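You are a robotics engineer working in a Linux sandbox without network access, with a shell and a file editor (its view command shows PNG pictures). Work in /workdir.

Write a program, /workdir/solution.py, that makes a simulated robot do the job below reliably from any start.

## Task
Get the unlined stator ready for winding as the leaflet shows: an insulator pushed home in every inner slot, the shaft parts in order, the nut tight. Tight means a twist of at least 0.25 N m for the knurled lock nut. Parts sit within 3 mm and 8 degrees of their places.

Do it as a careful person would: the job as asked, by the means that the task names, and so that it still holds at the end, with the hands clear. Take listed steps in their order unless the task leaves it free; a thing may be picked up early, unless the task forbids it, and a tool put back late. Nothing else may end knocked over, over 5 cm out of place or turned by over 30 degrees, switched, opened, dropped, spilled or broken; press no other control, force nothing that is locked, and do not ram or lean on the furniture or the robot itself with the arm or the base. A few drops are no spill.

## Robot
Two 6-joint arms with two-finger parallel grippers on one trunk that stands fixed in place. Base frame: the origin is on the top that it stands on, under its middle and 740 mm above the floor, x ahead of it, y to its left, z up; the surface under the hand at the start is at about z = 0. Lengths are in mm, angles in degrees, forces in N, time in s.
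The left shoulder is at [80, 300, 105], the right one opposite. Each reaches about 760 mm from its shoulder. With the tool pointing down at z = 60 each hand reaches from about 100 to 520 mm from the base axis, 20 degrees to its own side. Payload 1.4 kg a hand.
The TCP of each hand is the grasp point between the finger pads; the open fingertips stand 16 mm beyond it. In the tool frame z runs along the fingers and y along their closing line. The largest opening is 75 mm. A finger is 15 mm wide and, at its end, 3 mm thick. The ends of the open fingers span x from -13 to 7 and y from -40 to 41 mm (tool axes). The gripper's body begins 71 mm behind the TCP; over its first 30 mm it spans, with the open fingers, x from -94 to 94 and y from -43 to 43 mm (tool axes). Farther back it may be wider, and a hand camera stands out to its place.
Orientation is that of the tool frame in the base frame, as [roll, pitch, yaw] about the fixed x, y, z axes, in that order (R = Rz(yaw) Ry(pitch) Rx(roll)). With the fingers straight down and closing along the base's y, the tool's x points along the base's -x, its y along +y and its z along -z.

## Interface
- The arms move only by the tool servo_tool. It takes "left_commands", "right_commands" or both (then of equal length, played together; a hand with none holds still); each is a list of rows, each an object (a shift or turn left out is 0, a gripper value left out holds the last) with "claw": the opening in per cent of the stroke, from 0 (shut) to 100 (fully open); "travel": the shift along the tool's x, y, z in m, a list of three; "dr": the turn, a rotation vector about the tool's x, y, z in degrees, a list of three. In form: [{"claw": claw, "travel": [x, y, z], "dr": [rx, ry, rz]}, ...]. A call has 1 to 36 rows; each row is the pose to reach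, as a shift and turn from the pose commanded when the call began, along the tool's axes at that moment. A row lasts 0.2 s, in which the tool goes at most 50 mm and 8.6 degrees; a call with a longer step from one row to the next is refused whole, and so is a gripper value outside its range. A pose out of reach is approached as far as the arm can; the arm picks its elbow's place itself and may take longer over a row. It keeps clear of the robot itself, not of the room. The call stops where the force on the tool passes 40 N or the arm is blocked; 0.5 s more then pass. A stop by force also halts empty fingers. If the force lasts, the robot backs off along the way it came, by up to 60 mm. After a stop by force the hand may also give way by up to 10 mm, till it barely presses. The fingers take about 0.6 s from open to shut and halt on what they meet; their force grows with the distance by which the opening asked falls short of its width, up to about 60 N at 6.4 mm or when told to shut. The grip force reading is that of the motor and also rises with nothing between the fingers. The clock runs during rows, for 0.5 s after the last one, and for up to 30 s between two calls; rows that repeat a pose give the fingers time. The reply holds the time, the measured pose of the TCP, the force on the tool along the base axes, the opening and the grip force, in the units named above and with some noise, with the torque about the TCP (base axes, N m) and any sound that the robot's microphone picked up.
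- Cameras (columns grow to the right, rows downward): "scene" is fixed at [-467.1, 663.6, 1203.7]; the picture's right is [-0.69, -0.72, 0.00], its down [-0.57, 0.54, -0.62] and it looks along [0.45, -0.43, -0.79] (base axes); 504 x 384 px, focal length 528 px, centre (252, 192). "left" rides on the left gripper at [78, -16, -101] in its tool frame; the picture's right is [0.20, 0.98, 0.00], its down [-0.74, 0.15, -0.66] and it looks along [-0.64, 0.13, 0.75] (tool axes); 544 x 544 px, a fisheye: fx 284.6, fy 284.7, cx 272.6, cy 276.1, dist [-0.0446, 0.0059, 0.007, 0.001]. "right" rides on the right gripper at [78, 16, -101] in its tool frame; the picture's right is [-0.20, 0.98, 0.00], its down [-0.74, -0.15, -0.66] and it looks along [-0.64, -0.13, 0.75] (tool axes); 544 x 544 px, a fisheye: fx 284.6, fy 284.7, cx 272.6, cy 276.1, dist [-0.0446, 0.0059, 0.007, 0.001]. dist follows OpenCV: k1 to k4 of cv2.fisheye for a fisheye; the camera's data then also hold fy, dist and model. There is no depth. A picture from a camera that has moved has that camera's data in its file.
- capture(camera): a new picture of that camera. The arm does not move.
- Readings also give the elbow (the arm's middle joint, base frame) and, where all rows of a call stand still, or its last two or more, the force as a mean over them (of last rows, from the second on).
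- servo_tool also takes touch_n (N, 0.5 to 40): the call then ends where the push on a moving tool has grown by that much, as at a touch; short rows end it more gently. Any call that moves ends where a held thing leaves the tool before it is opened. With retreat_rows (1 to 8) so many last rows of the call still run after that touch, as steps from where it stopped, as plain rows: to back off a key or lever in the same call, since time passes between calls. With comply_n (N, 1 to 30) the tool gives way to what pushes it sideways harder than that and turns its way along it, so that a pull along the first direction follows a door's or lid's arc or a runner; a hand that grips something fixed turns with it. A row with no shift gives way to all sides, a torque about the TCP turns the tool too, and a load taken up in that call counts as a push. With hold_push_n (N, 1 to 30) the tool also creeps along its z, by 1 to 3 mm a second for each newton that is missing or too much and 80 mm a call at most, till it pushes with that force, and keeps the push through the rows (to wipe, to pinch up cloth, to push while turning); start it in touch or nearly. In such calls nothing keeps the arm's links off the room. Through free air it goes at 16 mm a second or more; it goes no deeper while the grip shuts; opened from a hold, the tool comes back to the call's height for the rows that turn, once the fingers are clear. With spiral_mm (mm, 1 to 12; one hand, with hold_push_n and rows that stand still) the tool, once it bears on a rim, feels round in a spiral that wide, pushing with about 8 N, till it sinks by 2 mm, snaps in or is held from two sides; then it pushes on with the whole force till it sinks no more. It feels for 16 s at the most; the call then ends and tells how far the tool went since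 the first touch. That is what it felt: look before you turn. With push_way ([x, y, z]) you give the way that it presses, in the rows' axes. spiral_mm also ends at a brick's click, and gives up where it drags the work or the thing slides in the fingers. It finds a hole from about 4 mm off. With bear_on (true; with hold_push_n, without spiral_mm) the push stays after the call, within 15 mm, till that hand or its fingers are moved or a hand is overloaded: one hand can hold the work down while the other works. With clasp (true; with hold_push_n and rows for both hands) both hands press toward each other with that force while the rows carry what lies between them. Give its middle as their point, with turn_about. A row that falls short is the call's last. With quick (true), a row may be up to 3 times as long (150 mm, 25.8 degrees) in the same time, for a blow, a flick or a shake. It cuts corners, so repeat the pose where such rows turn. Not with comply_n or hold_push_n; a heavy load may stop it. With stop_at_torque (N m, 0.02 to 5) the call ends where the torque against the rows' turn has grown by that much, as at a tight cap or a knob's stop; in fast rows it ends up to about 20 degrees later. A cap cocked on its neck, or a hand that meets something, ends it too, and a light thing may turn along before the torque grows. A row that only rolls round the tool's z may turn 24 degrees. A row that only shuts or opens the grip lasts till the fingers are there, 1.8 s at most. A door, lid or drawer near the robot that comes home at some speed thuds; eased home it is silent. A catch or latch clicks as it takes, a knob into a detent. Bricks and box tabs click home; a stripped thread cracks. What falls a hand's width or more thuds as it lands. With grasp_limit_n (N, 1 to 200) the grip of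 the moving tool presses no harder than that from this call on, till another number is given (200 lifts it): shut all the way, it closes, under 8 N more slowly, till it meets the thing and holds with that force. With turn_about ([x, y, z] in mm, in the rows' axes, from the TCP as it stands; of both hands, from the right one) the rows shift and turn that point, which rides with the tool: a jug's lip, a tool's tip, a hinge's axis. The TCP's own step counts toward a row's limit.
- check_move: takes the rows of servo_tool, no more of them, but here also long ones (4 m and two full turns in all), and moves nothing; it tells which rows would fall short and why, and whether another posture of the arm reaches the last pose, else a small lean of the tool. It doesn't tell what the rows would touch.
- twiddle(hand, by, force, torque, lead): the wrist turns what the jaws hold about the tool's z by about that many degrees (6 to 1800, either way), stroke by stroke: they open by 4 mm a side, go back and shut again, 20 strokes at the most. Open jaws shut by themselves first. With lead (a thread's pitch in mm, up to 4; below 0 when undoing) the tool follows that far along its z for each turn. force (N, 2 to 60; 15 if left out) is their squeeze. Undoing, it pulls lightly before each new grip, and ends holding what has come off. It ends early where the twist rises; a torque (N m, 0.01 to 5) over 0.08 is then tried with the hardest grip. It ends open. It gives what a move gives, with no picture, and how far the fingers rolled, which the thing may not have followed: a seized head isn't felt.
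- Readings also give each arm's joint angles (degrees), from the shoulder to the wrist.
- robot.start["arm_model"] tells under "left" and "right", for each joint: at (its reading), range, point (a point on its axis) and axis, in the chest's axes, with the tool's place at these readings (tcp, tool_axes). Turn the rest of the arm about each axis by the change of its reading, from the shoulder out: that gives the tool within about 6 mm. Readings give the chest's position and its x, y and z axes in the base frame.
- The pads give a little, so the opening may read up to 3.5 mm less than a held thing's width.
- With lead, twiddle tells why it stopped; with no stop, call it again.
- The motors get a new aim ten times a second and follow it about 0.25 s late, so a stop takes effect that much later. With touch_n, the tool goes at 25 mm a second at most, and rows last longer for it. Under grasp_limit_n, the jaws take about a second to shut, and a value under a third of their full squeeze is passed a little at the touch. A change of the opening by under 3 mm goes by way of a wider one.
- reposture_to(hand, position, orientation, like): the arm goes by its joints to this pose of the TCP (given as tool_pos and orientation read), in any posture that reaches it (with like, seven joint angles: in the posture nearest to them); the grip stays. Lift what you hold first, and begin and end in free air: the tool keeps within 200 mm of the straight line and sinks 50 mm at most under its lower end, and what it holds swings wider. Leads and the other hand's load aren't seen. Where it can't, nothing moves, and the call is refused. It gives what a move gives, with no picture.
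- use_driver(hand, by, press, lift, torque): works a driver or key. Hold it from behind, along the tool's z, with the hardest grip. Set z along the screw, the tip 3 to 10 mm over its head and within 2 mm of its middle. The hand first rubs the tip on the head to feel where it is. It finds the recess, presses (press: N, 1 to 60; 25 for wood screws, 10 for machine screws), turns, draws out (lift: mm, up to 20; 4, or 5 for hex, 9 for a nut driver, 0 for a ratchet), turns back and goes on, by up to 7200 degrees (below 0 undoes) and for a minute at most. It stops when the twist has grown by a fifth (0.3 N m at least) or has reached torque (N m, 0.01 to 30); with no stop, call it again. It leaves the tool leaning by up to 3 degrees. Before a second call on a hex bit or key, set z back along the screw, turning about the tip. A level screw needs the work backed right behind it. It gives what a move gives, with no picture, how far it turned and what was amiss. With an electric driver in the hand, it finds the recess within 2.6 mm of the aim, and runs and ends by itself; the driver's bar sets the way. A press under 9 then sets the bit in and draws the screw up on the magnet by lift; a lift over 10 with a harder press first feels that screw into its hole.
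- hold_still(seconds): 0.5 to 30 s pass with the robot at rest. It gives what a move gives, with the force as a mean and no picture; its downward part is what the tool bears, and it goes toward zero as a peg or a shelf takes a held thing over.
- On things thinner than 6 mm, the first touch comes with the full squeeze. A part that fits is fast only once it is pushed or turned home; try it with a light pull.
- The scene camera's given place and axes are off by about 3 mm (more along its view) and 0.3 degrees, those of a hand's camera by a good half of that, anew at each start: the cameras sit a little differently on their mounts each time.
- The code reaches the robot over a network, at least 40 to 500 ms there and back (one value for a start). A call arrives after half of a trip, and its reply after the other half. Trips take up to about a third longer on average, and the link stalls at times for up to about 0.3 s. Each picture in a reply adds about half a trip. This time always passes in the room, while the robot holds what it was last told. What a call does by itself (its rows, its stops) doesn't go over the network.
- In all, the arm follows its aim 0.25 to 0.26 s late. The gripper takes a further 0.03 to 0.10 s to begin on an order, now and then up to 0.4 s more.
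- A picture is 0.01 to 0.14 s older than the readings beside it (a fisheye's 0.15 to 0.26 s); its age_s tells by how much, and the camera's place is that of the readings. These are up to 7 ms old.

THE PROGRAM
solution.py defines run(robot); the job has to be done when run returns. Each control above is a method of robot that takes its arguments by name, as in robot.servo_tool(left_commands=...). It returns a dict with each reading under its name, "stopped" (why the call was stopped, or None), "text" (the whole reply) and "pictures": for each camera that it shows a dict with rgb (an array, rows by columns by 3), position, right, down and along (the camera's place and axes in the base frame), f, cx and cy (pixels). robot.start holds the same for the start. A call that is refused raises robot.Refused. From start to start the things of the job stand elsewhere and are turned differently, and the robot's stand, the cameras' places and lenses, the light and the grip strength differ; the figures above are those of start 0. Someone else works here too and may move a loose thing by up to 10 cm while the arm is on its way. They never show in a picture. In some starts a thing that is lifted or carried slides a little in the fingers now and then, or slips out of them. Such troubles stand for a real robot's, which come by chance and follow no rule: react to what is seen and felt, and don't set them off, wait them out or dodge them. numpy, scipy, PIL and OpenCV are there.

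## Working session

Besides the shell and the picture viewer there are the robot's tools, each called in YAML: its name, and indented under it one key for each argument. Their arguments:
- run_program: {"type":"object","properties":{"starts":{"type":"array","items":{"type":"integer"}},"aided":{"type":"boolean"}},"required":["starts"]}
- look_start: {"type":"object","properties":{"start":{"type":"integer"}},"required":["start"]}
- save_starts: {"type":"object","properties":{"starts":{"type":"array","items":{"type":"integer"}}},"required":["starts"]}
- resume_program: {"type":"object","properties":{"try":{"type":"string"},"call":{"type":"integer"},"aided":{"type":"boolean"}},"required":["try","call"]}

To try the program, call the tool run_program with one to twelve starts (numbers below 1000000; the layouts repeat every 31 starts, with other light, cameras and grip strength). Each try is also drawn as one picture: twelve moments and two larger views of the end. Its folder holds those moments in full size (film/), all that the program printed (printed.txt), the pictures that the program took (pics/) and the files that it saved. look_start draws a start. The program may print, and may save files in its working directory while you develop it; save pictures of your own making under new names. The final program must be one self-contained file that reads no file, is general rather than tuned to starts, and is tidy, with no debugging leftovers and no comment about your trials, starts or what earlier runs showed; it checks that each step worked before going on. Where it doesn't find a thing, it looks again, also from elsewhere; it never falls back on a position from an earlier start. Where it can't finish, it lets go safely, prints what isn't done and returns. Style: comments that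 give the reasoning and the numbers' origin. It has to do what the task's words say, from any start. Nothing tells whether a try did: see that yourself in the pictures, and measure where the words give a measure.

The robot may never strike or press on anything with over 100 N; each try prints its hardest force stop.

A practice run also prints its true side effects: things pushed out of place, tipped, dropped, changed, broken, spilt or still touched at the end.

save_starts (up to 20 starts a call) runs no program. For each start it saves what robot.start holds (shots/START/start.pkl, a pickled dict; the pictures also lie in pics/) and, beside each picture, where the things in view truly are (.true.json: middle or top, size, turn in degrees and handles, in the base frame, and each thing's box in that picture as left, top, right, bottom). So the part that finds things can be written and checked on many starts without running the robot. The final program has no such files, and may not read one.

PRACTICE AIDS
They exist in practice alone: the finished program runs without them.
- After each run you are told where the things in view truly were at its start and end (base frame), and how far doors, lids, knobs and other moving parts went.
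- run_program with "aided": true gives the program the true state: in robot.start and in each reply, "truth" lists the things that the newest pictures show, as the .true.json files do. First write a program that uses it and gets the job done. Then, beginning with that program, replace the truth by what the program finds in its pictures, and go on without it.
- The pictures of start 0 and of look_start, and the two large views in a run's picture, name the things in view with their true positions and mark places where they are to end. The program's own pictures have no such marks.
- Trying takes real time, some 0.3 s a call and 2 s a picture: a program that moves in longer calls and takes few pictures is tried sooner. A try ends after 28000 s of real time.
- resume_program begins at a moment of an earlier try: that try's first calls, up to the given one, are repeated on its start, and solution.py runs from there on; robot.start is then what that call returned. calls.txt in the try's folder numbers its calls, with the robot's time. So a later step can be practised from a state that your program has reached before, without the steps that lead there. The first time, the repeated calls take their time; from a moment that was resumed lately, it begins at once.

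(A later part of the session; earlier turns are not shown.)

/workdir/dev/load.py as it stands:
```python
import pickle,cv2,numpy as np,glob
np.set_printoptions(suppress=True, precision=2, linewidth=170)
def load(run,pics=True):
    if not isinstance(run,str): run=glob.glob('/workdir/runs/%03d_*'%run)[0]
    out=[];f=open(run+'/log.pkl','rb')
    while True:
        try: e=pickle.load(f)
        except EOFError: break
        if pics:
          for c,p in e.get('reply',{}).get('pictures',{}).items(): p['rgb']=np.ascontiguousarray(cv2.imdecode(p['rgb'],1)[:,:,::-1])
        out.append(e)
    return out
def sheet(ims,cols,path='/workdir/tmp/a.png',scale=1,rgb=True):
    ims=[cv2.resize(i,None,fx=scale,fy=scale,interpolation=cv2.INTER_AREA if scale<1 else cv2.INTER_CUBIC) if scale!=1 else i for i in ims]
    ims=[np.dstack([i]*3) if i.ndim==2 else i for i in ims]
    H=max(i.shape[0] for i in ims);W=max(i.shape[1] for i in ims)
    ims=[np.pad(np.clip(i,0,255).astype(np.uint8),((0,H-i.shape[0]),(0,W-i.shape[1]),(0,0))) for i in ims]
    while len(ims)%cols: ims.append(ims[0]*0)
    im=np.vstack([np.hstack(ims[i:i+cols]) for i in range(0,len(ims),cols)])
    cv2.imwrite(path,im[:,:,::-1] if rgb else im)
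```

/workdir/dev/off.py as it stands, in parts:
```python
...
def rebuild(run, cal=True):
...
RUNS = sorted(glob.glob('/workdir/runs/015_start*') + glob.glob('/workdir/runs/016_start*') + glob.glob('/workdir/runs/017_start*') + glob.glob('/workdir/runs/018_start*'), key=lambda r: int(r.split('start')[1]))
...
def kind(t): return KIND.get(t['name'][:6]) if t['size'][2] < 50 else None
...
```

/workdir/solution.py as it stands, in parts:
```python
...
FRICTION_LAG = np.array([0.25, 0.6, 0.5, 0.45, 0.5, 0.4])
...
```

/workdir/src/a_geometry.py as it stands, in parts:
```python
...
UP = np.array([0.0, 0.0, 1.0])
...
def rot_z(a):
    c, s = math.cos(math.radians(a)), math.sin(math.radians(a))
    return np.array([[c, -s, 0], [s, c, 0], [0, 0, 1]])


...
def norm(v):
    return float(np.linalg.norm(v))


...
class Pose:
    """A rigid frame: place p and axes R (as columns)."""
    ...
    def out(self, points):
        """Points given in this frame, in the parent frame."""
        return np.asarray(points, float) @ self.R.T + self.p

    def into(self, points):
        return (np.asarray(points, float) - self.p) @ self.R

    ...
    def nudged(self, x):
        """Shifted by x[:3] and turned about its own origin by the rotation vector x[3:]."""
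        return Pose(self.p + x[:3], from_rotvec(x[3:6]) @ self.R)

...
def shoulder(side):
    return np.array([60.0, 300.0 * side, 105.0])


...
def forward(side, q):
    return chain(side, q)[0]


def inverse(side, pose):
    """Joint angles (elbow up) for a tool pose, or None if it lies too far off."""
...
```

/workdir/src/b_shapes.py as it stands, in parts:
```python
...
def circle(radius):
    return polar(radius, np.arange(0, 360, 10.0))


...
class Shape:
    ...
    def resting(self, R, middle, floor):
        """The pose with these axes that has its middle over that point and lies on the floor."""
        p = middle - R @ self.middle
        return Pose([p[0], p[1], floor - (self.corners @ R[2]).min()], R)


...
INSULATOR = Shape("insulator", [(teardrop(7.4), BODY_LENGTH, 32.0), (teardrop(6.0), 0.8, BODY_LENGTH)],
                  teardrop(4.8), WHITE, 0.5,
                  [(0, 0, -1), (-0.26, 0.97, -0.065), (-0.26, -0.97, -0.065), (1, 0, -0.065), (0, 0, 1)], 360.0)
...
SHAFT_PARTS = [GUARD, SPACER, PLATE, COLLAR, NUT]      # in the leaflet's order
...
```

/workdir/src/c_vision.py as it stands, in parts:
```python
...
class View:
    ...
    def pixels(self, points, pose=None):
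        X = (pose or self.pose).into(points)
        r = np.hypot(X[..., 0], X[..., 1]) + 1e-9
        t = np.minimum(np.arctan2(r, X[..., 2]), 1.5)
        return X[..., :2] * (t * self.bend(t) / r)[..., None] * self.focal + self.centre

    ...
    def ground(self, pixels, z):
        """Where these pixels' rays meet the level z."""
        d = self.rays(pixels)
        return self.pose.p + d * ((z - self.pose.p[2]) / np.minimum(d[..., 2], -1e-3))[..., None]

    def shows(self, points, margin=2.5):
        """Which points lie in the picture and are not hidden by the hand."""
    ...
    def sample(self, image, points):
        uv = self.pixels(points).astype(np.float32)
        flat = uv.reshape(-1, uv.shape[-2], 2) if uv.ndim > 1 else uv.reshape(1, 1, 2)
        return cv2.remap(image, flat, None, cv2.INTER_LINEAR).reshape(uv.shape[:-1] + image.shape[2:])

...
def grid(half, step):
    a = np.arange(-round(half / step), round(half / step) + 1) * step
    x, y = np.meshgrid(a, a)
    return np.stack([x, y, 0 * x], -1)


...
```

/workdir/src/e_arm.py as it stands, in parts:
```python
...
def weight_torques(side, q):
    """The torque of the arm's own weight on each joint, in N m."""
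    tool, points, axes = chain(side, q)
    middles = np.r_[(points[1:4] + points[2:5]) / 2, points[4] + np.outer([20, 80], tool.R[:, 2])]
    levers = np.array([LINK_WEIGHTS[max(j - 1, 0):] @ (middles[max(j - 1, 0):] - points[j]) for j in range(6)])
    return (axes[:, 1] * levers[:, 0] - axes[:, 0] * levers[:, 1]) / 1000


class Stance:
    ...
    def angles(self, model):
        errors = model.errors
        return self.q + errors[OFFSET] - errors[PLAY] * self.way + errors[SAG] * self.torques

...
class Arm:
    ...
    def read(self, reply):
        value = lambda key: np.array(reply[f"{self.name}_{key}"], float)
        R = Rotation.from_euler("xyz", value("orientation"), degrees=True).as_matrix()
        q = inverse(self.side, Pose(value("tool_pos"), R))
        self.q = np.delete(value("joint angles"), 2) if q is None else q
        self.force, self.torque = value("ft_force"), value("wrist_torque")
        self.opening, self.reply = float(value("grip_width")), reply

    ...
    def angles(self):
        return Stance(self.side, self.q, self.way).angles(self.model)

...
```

View /workdir/tmp/a.png

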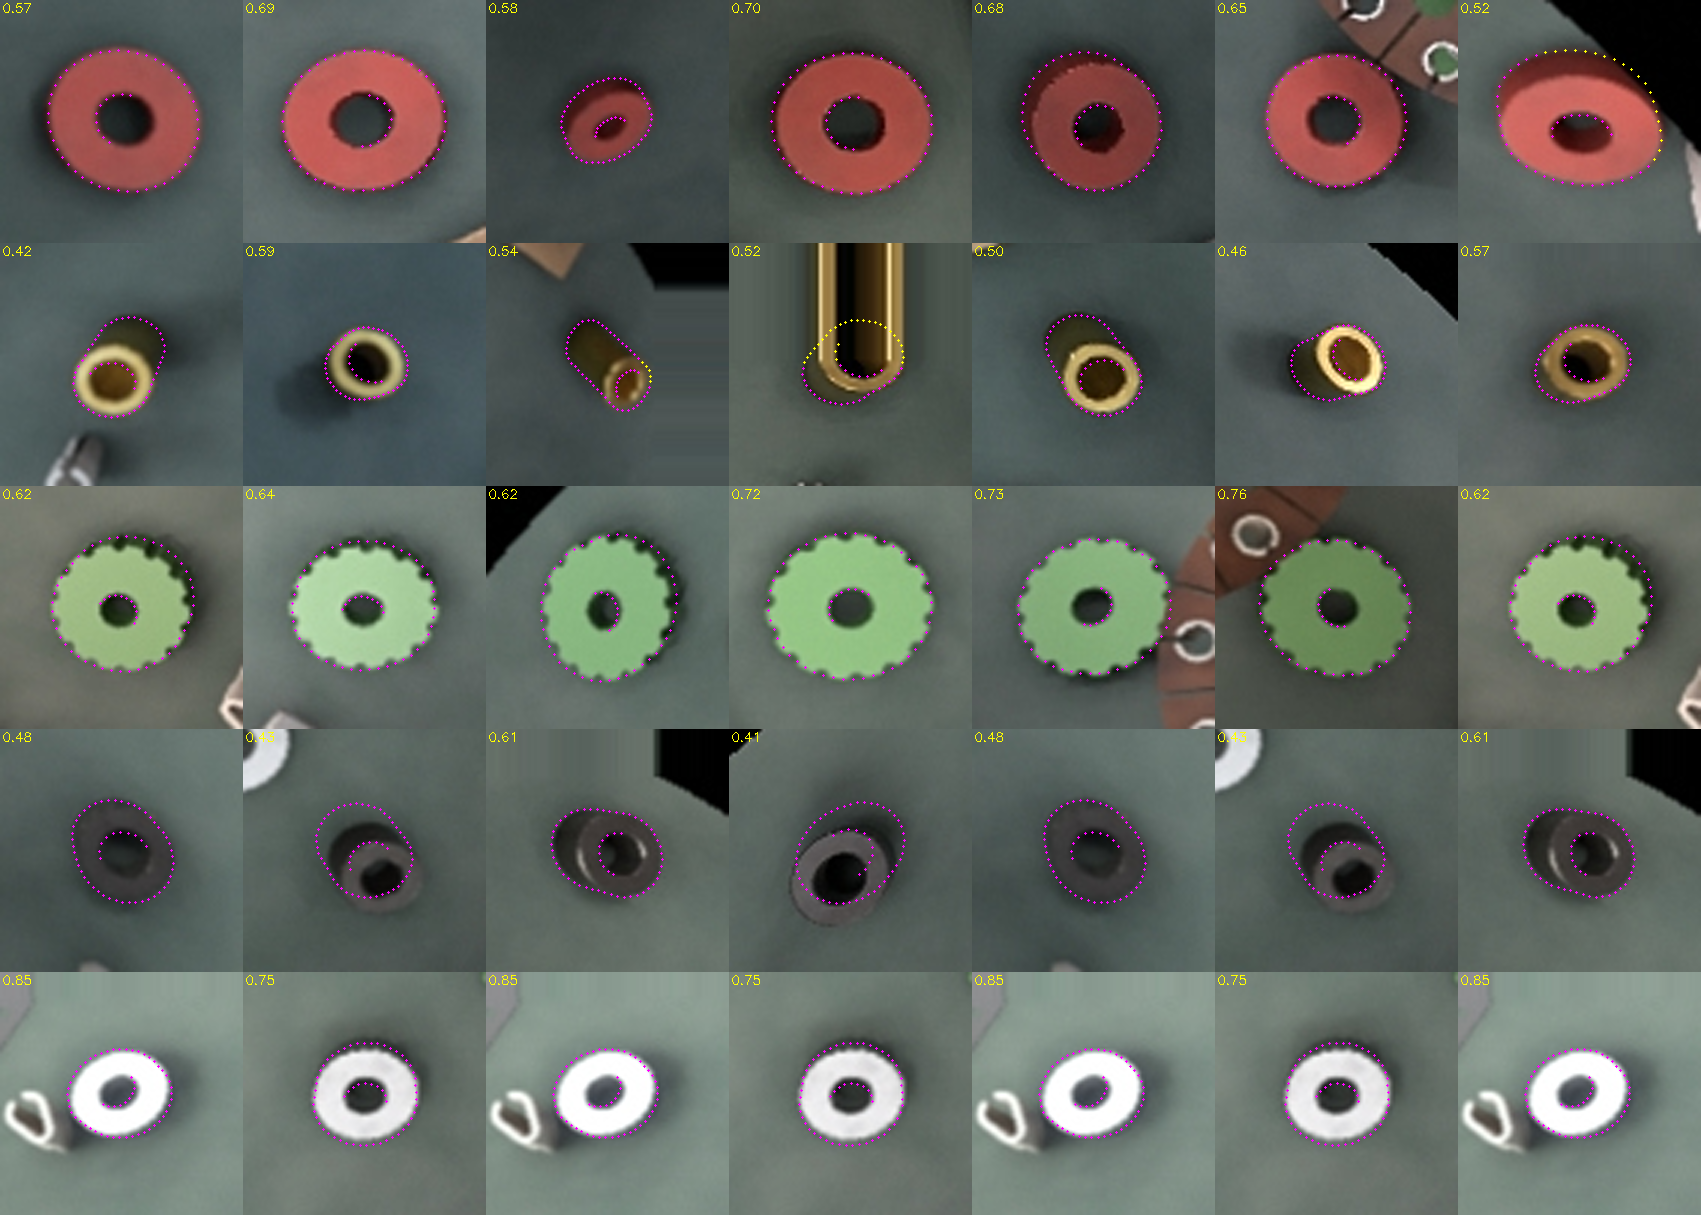

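```bash
cd /workdir && cat > src/d_parts.py <<'EOF'
# ------------------------------------------------------- parts in pictures

def trace(view, pose, corners, count):
    """Points spread evenly round a convex body's outline, their outward normals in the picture,
    and a test for pixels that the body covers."""
    uv = view.pixels(pose.out(corners))
    loop = cv2.convexHull(uv.astype(np.float32), returnPoints=False)[:, 0]
    after = np.roll(loop, -1)
    sides = uv[after] - uv[loop]
    lengths = np.linalg.norm(sides, axis=1) + 1e-9
    along = (np.arange(count) + 0.5) / count * lengths.sum()
    k = np.searchsorted(np.cumsum(lengths), along)
    share = 1 - (np.cumsum(lengths)[k] - along) / lengths[k]
    normals = sides[:, ::-1] * [1, -1] / lengths[:, None]

    def covers(pixels):
        return ((pixels[:, None] - uv[loop]) * normals).sum(2).max(1) < 0.3

    return corners[loop[k]] + share[:, None] * (corners[after[k]] - corners[loop[k]]), normals[k], covers


def outline(view, shape, pose):
    """The edges that a part shows in a view: points in its frame, and their normals in the picture."""
    traces, edges = [trace(view, pose, solid, 48) for solid in shape.solids], []
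    for own in traces:
        shown = np.ones(48, bool)
        for other in traces:
            if other is not own:
                shown &= ~other[2](view.pixels(pose.out(own[0])))
        edges.append((own[0][shown], own[1][shown]))
    sight = pose.into(view.pose.p) - shape.middle
    if abs(sight[2]) > 0.35 * norm(sight):
        end = (shape.height if sight[2] > 0 else 0) * UP
        bore, normals, _ = trace(view, pose, shape.bore + end, 20 if shape is INSULATOR else 32)
        edges.append((bore, -normals))
        if shape is not INSULATOR:
            edges.append(trace(view, pose, circle(shape.radius) + end, 32)[:2])
    return [np.concatenate(column) for column in zip(*edges)]


def open_outline(view, shape, pose, least=0.5):
    """The outline without what the hand or the picture's edge hides; None if too little is left."""
    points, normals = outline(view, shape, pose)
    shown = view.shows(pose.out(points))
    return (points[shown], normals[shown]) if shown.mean() > least else None


def slopes(image, blur):
    image = cv2.GaussianBlur(image, (0, 0), blur)
    return cv2.Sobel(image, -1, 1, 0) / 8, cv2.Sobel(image, -1, 0, 1) / 8


class Edges:
    """The edges in the piece of a picture round a point. A clear one counts for nearly 1.

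    An insulator is whiter than all round it, so its edges have a known sign. The rings are shiny
    or dark, and any change of colour counts for them: their edge directions are kept as doubled angles.
    """

    def __init__(self, view, shape, point, blur, reach=20.0):
        scale = 1.25 * view.focal[0] / norm(point - view.pose.p)
        half = min(260, int(scale * (norm(np.ptp(shape.corners, axis=0)) / 2 + reach)) + 6)
        middle = np.clip(np.round(view.pixels(point)), 0, 543)
        piece = np.log(cv2.getRectSubPix(view.rgb, (2 * half + 1,) * 2, tuple(middle)) + np.float32(12))
        self.corner, self.signed = middle - half, shape is INSULATOR
        knee = 0.1 / math.hypot(blur, 1.0)
        if self.signed:
            x, y = slopes(piece @ np.float32(shape.tint), blur)
            self.field = -np.dstack([x, y]) / np.sqrt(x * x + y * y + knee ** 2)[..., None]
        else:
            x, y = slopes(piece @ np.float32([[0.4, 1.2, -0.7], [0.4, -1.2, -0.7], [0.2, 0, 1.4]]), blur)
            power = (x * x + y * y).sum(2) + 1e-9
            self.field = (np.dstack([(x * x - y * y).sum(2), 2 * (x * y).sum(2)])
                          / np.sqrt(power * (power + knee ** 2))[..., None])

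    def score(self, pixels, normals):
        """The mean match of each row of outline pixels."""
        field = cv2.remap(self.field, (pixels - self.corner).astype(np.float32), None, cv2.INTER_LINEAR)
        x, y = normals.T
        if not self.signed:
            x, y = x * x - y * y, 2 * x * y
        match = field[..., 0] * x + field[..., 1] * y
        return np.where(match > 0, match * np.sqrt(abs(match)), 0.3 * match).mean(1)


def refine(view, shape, pose, ways, pivot, steps=(1.5, 0.8, 0.8, 0.4, 0.4, 0.2, 0.1), cost=0.0, least=0.5):
    """Slide and turn a pose along these ways (rows of shift and turn about the pivot) to fit best.

    Each unit gone along a way takes cost times its square off the match.
    """
    def moved(x):
        return Pose(pivot).nudged(x @ ways) * Pose(-pivot) * pose

    edges, gone = Edges(view, shape, pose.out(shape.middle), 0.8), np.zeros(len(ways))
    tries = np.array(list(itertools.product((0, -1, 1), repeat=len(ways))))
    for number, step in enumerate(steps):
        if number % 3 == 0:
            shown = open_outline(view, shape, moved(gone), least)
            if shown is None:
                return 0.0, pose
            origin, base = gone, view.pixels(moved(gone).out(shown[0]))
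            drifts = np.array([view.pixels(moved(gone + e).out(shown[0])) - base for e in np.eye(len(ways))])
        options = gone + step * tries
        scores = edges.score(base + np.tensordot(options - origin, drifts, 1), shown[1])
        best = (scores - cost * (options ** 2).sum(1)).argmax()
        gone = options[best]
    return float(scores[best]), moved(gone)


def settle_on_floor(view, shape, pose):
    """Refine the place and the turn of a part that rests on something level."""
    ways = np.array([[1, 0, 0, 0, 0, 0], [0, 1, 0, 0, 0, 0], [0, 0, 0, 0, 0, 4.0]])
    is_round = shape is not INSULATOR and pose.R[2, 2] > 0.9
    return refine(view, shape, pose, ways[:2] if is_round else ways, pose.out(shape.middle))


def best_match(view, shape, poses, reach):
    """Try these poses, each shifted level by up to reach. Gives the best one's match and pose."""
    edges, found = Edges(view, shape, poses[0].out(shape.middle), 1.2, reach + 8), []
    shifts = grid(reach, min(1.5, max(1.0, reach / 7))).reshape(-1, 3)
    for pose in poses:
        shown = open_outline(view, shape, pose)
        if shown is not None:
            middle = pose.out(shape.middle)
            slides = view.pixels(middle + shifts) - view.pixels(middle)
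            scores = edges.score(view.pixels(pose.out(shown[0]))[None] + slides[:, None], shown[1])
            found.append((scores.max(), pose.moved(shifts[scores.argmax()])))
    found.sort(key=lambda f: -f[0])
    return max([settle_on_floor(view, shape, pose) for score, pose in found[:4] if score > 0.8 * found[0][0]],
               key=lambda f: f[0], default=(0.0, poses[0]))


def rest_poses(view, shape, pixel, floor, rests):
    """The ways in which a part whose middle shows at this pixel may rest on that floor."""
    poses = []
    for R in rests:
        height = shape.resting(R, shape.middle, floor).out(shape.middle)[2]
        span = 360 if shape is INSULATOR else 180 if R[2, 2] < 0.9 else 1
        poses += [shape.resting(rot_z(yaw) @ R, view.ground(pixel, height), floor) for yaw in range(0, span, 15)]
    return poses


def blobs(view, shape, middle, half):
    """Spots within half of middle that stand out from their surroundings as such a part would.

    Gives each one's strength, as a share of the part's usual contrast, and its pixel.
    """
    step, size = 2.5, 7.0 if shape is INSULATOR else 0.55 * shape.radius
    points = [middle[0], middle[1], middle[2] + 0.6 * shape.height] + grid(half + 3 * size, step)
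    shown = view.shows(points) & (np.linalg.norm(points - view.pose.p, axis=-1) < 1.9 * (view.pose.p[2] - middle[2]))
    weight = shown.astype(np.float32)
    tint = view.sample(np.log(view.rgb + np.float32(12)) @ np.float32(shape.tint), points) * weight
    near, wide = (cv2.GaussianBlur(tint, (0, 0), s / step) / (cv2.GaussianBlur(weight, (0, 0), s / step) + 1e-3)
                  for s in (0.8 * size, 2.5 * size))
    lift = np.where(shown, near - wide, 0) / shape.contrast
    peaks = (lift > 0.15) & (lift >= cv2.dilate(lift, np.ones((int(size / step) * 2 + 3,) * 2)))
    peaks &= abs(points - middle)[..., :2].max(-1) < half
    return list(zip(lift[peaks], view.pixels(points[peaks])))


EOF
cat > tmp/v8.py <<'EOF'
exec(open('dev/off.py').read())
stat={s.name:[[],0,0,[]] for s in [INSULATOR]+SHAFT_PARTS}
t0=time.time()
for run in RUNS[::2]:
    arms,stator,views,truth=rebuild(run)
    for v in views[::2]:
        for sh in [INSULATOR]+SHAFT_PARTS:
            B=blobs(v,sh,v.pose.p*[1,1,0],360);S=stat[sh.name];S[1]+=1
            B=[b for b in B if norm((v.ground(b[1],78)-stator.p)[:2])>85 and 0<v.ground(b[1],10)[0]<500]
            S[2]+=len(B)
            for t in truth:
                c=np.array(t['centre']);d=c-v.pose.p
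                if kind(t) is not sh or -d[2]<0.64*norm(d) or not v.shows(c,12) or norm((v.ground(v.pixels(c),70)-stator.p)[:2])<95: continue
                m=min([(norm(v.ground(b[1],c[2])-c),b[0]) for b in B],default=(99,0));S[0].append(m)
                if sh is not INSULATOR: S[3].append(best_match(v,sh,[sh.resting(np.eye(3),c+[3,-3,0],t['foot_top_z'][0])],10)+(c,))
for k,S in stat.items():
    a=np.array(S[0]);print(k,len(a),'blobs/view %.1f'%(S[2]/S[1]),'dist',np.percentile(a[:,0],[50,80,90,97]),'lift',np.percentile(a[a[:,0]<15,1],[3,10,50,90]))
    if S[3]: print('     score',np.percentile([s[0] for s in S[3]],[3,10,50,90]),'err',np.percentile([norm((s[1].p-s[2])[:2]) for s in S[3]],[50,90,100]))
print(time.time()-t0)
EOF
python3 tmp/v8.py
```

```text
insulator 266 blobs/view 33.1 dist [ 7.45 11.92 14.06 19.15] lift [0.27 0.32 0.54 0.99]
red hub guard 19 blobs/view 3.6 dist [ 8.53  9.76 10.24 15.37] lift [0.44 0.45 0.52 0.57]
     score [0.85 0.86 0.9  0.91] err [1.23 2.44 3.44]
brass spacer 16 blobs/view 10.2 dist [ 9.58 12.85 13.13 13.93] lift [0.53 0.53 0.62 0.99]
     score [0.81 0.82 0.86 0.88] err [1.17 2.05 2.35]
green index plate 17 blobs/view 6.0 dist [ 7.94  9.46 10.08 14.75] lift [0.38 0.39 0.45 0.5 ]
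     score [0.59 0.6  0.69 0.71] err [1.2  2.11 2.58]
black collar 20 blobs/view 29.2 dist [ 5.28  9.73 11.7  12.14] lift [0.97 1.08 1.18 1.37]
     score [0.57 0.59 0.65 0.74] err [1.29 2.31 2.48]
lock nut 2 blobs/view 24.0 dist [12.8  17.58 19.17 20.29] lift [0.51 0.51 0.51 0.51]
     score [0.62 0.63 0.71 0.79] err [1.42 1.77 1.85]
40.55250000953674
```

```bash
cd /workdir && cat > tmp/cmd.py <<'EOF'
exec(open('dev/off.py').read())
for run in RUNS[:6]:
    L=load(run,False)
    for name,side in (('left',1),('right',-1)):
        N=[e for e in L if e['call']=='note' and 'stance' in e and e['stance'][0]==name]
        stops=sum(1 for e in L if e['call']=='servo_tool' and name+'_commands' in e['args'] and (e['reply']['stopped'] or any('out of reach' in k for k in e['reply'])))
        q=np.array([e['stance'][1] for e in N]);w=np.array([e['stance'][2] for e in N]);c=np.array([e['command'] for e in N])
        T=np.array([weight_torques(side,x) for x in q]);C=[forward(side,x) for x in c];h=forward(side,HOME).p
        def res(x):
            D=Pose(h).nudged(x[:6])*Pose(-h)
            r=np.array([inverse(side,D*P) for P in C])-q-x[6:12]*w-x[12:18]*T
            return np.r_[r.ravel(),x[:3]*0.003,x[3:6]*0.03,x[12:18]*0.1]
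        f=least_squares(res,np.r_[np.zeros(6),FRICTION_LAG,np.zeros(6)])
        print(run[-2:],name[0],len(N),stops,'raw',np.std(c-q-FRICTION_LAG*w,0),'fit',np.std(f.fun[:-12].reshape(-1,6),0),'\n     D',f.x[:6],'lag',f.x[6:12],'g',f.x[13:17])
EOF
python3 tmp/cmd.py
```

```text
t0 l 19 0 raw [0.26 0.22 0.35 0.32 0.25 0.28] fit [0.18 0.17 0.35 0.31 0.22 0.19] 
     D [-0.94  1.27 -0.19 -0.04  0.03  0.14] lag [0.19 0.53 0.45 0.36 0.35 0.26] g [-0.03  0.01 -0.26 -0.92]
t0 r 19 0 raw [0.25 0.33 0.46 0.32 0.29 0.32] fit [0.17 0.27 0.39 0.29 0.23 0.27] 
     D [-0.12  0.1  -2.47 -0.05  0.14  0.14] lag [0.1  0.45 0.35 0.39 0.28 0.33] g [-0.01  0.05 -0.42 -2.17]
t1 l 19 0 raw [0.22 0.28 0.31 0.2  0.25 0.24] fit [0.18 0.19 0.16 0.16 0.26 0.17] 
     D [ 0.07  1.2   0.1   0.06 -0.01 -0.06] lag [0.17 0.43 0.36 0.5  0.45 0.2 ] g [ 0.   -0.02  0.03 -0.8 ]
t1 r 19 0 raw [0.2  0.28 0.34 0.23 0.28 0.27] fit [0.18 0.24 0.31 0.21 0.25 0.25] 
     D [-1.42 -0.31 -1.64 -0.04  0.21 -0.02] lag [0.19 0.5  0.36 0.48 0.32 0.29] g [-0.02  0.03 -0.11 -0.88]
t3 l 19 0 raw [0.3  0.37 0.4  0.23 0.26 0.46] fit [0.28 0.3  0.39 0.22 0.2  0.46] 
     D [-0.85  0.06 -0.19 -0.01  0.11 -0.03] lag [0.2  0.38 0.42 0.49 0.36 0.35] g [ 0.01 -0.   -0.12 -0.98]
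t3 r 19 0 raw [0.25 0.41 0.83 0.53 0.24 0.4 ] fit [0.25 0.26 0.47 0.32 0.21 0.37] 
     D [-1.36 -0.09 -2.87 -0.04  0.3   0.06] lag [0.23 0.57 0.3  0.59 0.31 0.18] g [-0.03  0.09 -0.37 -1.19]
t4 l 19 0 raw [1.43 0.31 0.35 0.28 1.22 0.94] fit [0.29 0.23 0.31 0.27 0.21 0.23] 
     D [-2.16 -0.3  -0.99  0.18  0.2   0.06] lag [0.26 0.46 0.33 0.47 0.37 0.25] g [-0.03  0.05 -0.02  0.08]
t4 r 19 0 raw [0.31 0.54 0.44 0.3  0.44 0.46] fit [0.27 0.39 0.36 0.29 0.42 0.4 ] 
     D [ 1.04  0.73 -0.5   0.16 -0.    0.09] lag [0.21 0.28 0.3  0.42 0.36 0.24] g [-0.01 -0.03 -0.19 -1.27]
t5 l 19 0 raw [0.2  0.29 0.29 0.24 0.29 0.23] fit [0.1  0.22 0.25 0.16 0.15 0.2 ] 
     D [ 1.57 -0.23 -0.51 -0.04 -0.02 -0.01] lag [0.16 0.47 0.45 0.27 0.24 0.28] g [-0.02  0.03 -0.47 -0.9 ]
t5 r 19 0 raw [0.19 0.33 0.29 0.26 0.28 0.25] fit [0.15 0.26 0.25 0.25 0.28 0.22] 
     D [-0.44  0.44 -1.04  0.07  0.02 -0.03] lag [0.17 0.39 0.41 0.48 0.44 0.28] g [ 0.    0.01 -0.16 -0.7 ]
t6 l 19 0 raw [0.35 0.47 0.56 0.38 0.42 0.48] fit [0.29 0.36 0.49 0.31 0.42 0.34] 
     D [ 2.79 -1.3  -0.31 -0.04 -0.11 -0.14] lag [0.12 0.33 0.49 0.35 0.35 0.12] g [ 0.02 -0.   -0.78 -1.2 ]
t6 r 19 0 raw [0.29 0.42 0.4  0.31 0.36 0.3 ] fit [0.24 0.33 0.28 0.3  0.34 0.27] 
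     D [-0.74  0.28  0.43  0.02  0.02  0.03] lag [0.19 0.36 0.21 0.38 0.4  0.27] g [-0.02 -0.    0.25 -1.3 ]
```

```bash
cd /workdir && cat > tmp/lay.py <<'EOF'
exec(open('dev/off.py').read())
import json
out={}
for k in range(31):
    T={}
    for f in glob.glob(f'shots/{k}/pics/*.true.json'):
        for t in json.load(open(f))['things']: T[(t['name'],tuple(t['centre']))]=t
    st=pickle.load(open(f'shots/{k}/start.pkl','rb'));p=st['pictures']['scene']
    # stator from the scene picture: brown blob
    im=np.log(cv2.GaussianBlur(p['rgb'],(0,0),1.5)+12.)
    X,Y=np.meshgrid(np.arange(150,400,5.),np.arange(-300,560,5.));P=np.stack([X,Y,0*X+78],-1)-p['position']
    uv=np.stack([P@p['right'],P@p['down']],-1)/(P@p['along'])[...,None]*p['f']+[p['cx'],p['cy']]
    s=cv2.remap(np.float32(np.clip(im[...,0]-im[...,1],-.1,.12)),np.float32(uv),None,1)
    ker=np.float32(np.hypot(*np.meshgrid(np.arange(-15,16),np.arange(-15,16)))<15);s=cv2.filter2D(s,-1,ker)
    i=np.unravel_index(s.argmax(),s.shape);c=np.array([X[i],Y[i]])
    T=[t for t in T.values() if kind(t)];C=np.array([t['centre'][:2] for t in T])
    rl=np.linalg.norm(C-[60,300],axis=1);rr=np.linalg.norm(C-[60,-300],axis=1)
    out[k]=(c,T)
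    print(k,'stator',c,'rL %d rR %d'%(norm(c-[60,300]),norm(c-[60,-300])),'n',len(T),'lying',sum(t['tilt']>5 for t in T),'y',C[:,1].min(),C[:,1].max(),'best r',np.sort(np.minimum(rl,rr))[[0,-2,-1]].round(),'left r',np.sort(rl)[-3:].round(),'near stator',np.linalg.norm(C-c,axis=1).min().round())
pickle.dump(out,open('tmp/lay.pkl','wb'))
EOF
python3 tmp/lay.py
```

```text
0 stator [280.  95.] rL 300 rR 452 n 16 lying 0 y -186.0 477.0 best r [123. 345. 432.] left r [432. 448. 488.] near stator 134.0
1 stator [280.  45.] rL 336 rR 409 n 16 lying 0 y -343.0 414.0 best r [ 94. 339. 344.] left r [572. 593. 705.] near stator 121.0
2 stator [285.   0.] rL 375 rR 375 n 16 lying 0 y -426.0 364.0 best r [131. 317. 420.] left r [608. 664. 766.] near stator 90.0
3 stator [285. 190.] rL 250 rR 539 n 16 lying 0 y -153.0 588.0 best r [130. 348. 454.] left r [453. 454. 500.] near stator 120.0
4 stator [395. 310.] rL 335 rR 695 n 16 lying 1 y -239.0 514.0 best r [100. 337. 385.] left r [430. 543. 549.] near stator 65.0
5 stator [285. -10.] rL 383 rR 367 n 16 lying 3 y -394.0 356.0 best r [145. 352. 360.] left r [683. 686. 703.] near stator 116.0
6 stator [280. -10.] rL 380 rR 364 n 16 lying 0 y -378.0 393.0 best r [ 96. 363. 399.] left r [651. 692. 710.] near stator 109.0
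7 stator [275.  50.] rL 329 rR 410 n 16 lying 0 y -304.0 489.0 best r [103. 300. 424.] left r [553. 625. 644.] near stator 111.0
8 stator [290.  40.] rL 347 rR 410 n 16 lying 1 y -383.0 440.0 best r [126. 313. 337.] left r [540. 656. 702.] near stator 106.0
9 stator [285. 195.] rL 248 rR 543 n 16 lying 3 y -177.0 542.0 best r [167. 356. 366.] left r [419. 522. 569.] near stator 115.0
10 stator [285.   0.] rL 375 rR 375 n 16 lying 2 y -436.0 407.0 best r [181. 357. 419.] left r [627. 647. 755.] near stator 109.0
11 stator [285. 180.] rL 255 rR 530 n 16 lying 0 y -181.0 593.0 best r [118. 338. 347.] left r [452. 493. 541.] near stator 155.0
12 stator [ 285. -100.] rL 458 rR 301 n 16 lying 1 y -472.0 236.0 best r [100. 409. 412.] left r [693. 729. 809.] near stator 103.0
13 stator [285.  -5.] rL 379 rR 371 n 16 lying 0 y -407.0 383.0 best r [150. 317. 355.] left r [601. 701. 749.] near stator 127.0
14 stator [270.  80.] rL 304 rR 434 n 16 lying 3 y -240.0 459.0 best r [177. 416. 434.] left r [485. 515. 571.] near stator 127.0
15 stator [285.  45.] rL 340 rR 411 n 16 lying 0 y -332.0 389.0 best r [128. 353. 419.] left r [571. 591. 649.] near stator 109.0
16 stator [240. -65.] rL 406 rR 296 n 16 lying 2 y -486.0 361.0 best r [ 95. 351. 368.] left r [629. 790. 831.] near stator 71.0
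17 stator [295. 295.] rL 235 rR 639 n 16 lying 0 y -96.0 636.0 best r [143. 358. 396.] left r [358. 396. 467.] near stator 88.0
18 stator [285.  90.] rL 307 rR 450 n 16 lying 1 y -302.0 543.0 best r [138. 377. 409.] left r [508. 582. 646.] near stator 123.0
19 stator [285.  90.] rL 307 rR 450 n 16 lying 0 y -281.0 395.0 best r [107. 382. 432.] left r [541. 590. 595.] near stator 125.0
20 stator [280. 190.] rL 245 rR 537 n 16 lying 0 y -157.0 587.0 best r [ 89. 380. 451.] left r [461. 519. 598.] near stator 125.0
21 stator [265.   0.] rL 363 rR 363 n 16 lying 2 y -401.0 385.0 best r [116. 333. 365.] left r [612. 645. 727.] near stator 97.0
22 stator [280.  85.] rL 307 rR 443 n 16 lying 0 y -346.0 458.0 best r [ 86. 380. 440.] left r [491. 521. 686.] near stator 138.0
23 stator [285. 190.] rL 250 rR 539 n 16 lying 0 y -148.0 506.0 best r [132. 361. 421.] left r [421. 464. 506.] near stator 120.0
24 stator [270. -10.] rL 374 rR 358 n 16 lying 1 y -328.0 314.0 best r [116. 372. 406.] left r [634. 657. 702.] near stator 125.0
25 stator [290. 395.] rL 248 rR 732 n 16 lying 0 y -13.0 726.0 best r [153. 498. 525.] left r [418. 498. 525.] near stator 116.0
26 stator [395. 555.] rL 421 rR 918 n 16 lying 0 y -440.0 230.0 best r [143. 378. 425.] left r [712. 751. 767.] near stator 357.0
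27 stator [270.   0.] rL 366 rR 366 n 16 lying 1 y -407.0 351.0 best r [141. 346. 405.] left r [623. 653. 732.] near stator 127.0
28 stator [275. -20.] rL 385 rR 353 n 16 lying 0 y -332.0 372.0 best r [139. 311. 364.] left r [632. 648. 686.] near stator 118.0
29 stator [285.  90.] rL 307 rR 450 n 16 lying 0 y -286.0 473.0 best r [ 91. 366. 390.] left r [510. 593. 620.] near stator 112.0
30 stator [280.  75.] rL 314 rR 434 n 16 lying 0 y -210.0 484.0 best r [178. 348. 391.] left r [506. 538. 625.] near stator 115.0
```

```bash
cd /workdir && cat > tmp/v9.py <<'EOF'
exec(open('dev/off.py').read())
arms,stator,views,truth=rebuild(RUNS[2])
ims=[]
def draw(im,v,P,c):
    for p in v.pixels(P): cv2.circle(im,tuple(np.round(p*2+.5).astype(int)),1,c,-1)
for i in (11,2,10,7,23,24):
    v=views[i];im=cv2.resize(v.rgb,None,fx=2,fy=2,interpolation=cv2.INTER_CUBIC)
    for side in (1,-1):
        s=shoulder(side)*[1,1,0]
        for z,r,c in ((40,38,(255,0,0)),(105,55,(0,255,255))): draw(im,v,s+circle(r)+z*UP,c)
        for z in (0,20):
          for t in np.linspace(-1,1,21): draw(im,v,s+np.array([[36,100*t,z],[-36,100*t,z],[36*t,100,z],[36*t,-100,z]]),(255,255,0) if z else (0,255,0))
    for z,r in ((0,55),(30,55),(100,35),(200,35)): draw(im,v,circle(r)+z*UP,(255,0,255))
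    u=np.clip(v.pixels(shoulder(v.arm.side)*[1,1,0.3] if i not in (2,10) else [0,0,50])*2,270,818)
    ims.append(cv2.getRectSubPix(im,(540,540),tuple(u)))
sheet(ims,3)
EOF
python3 tmp/v9.py
```

```text
(no output)
```

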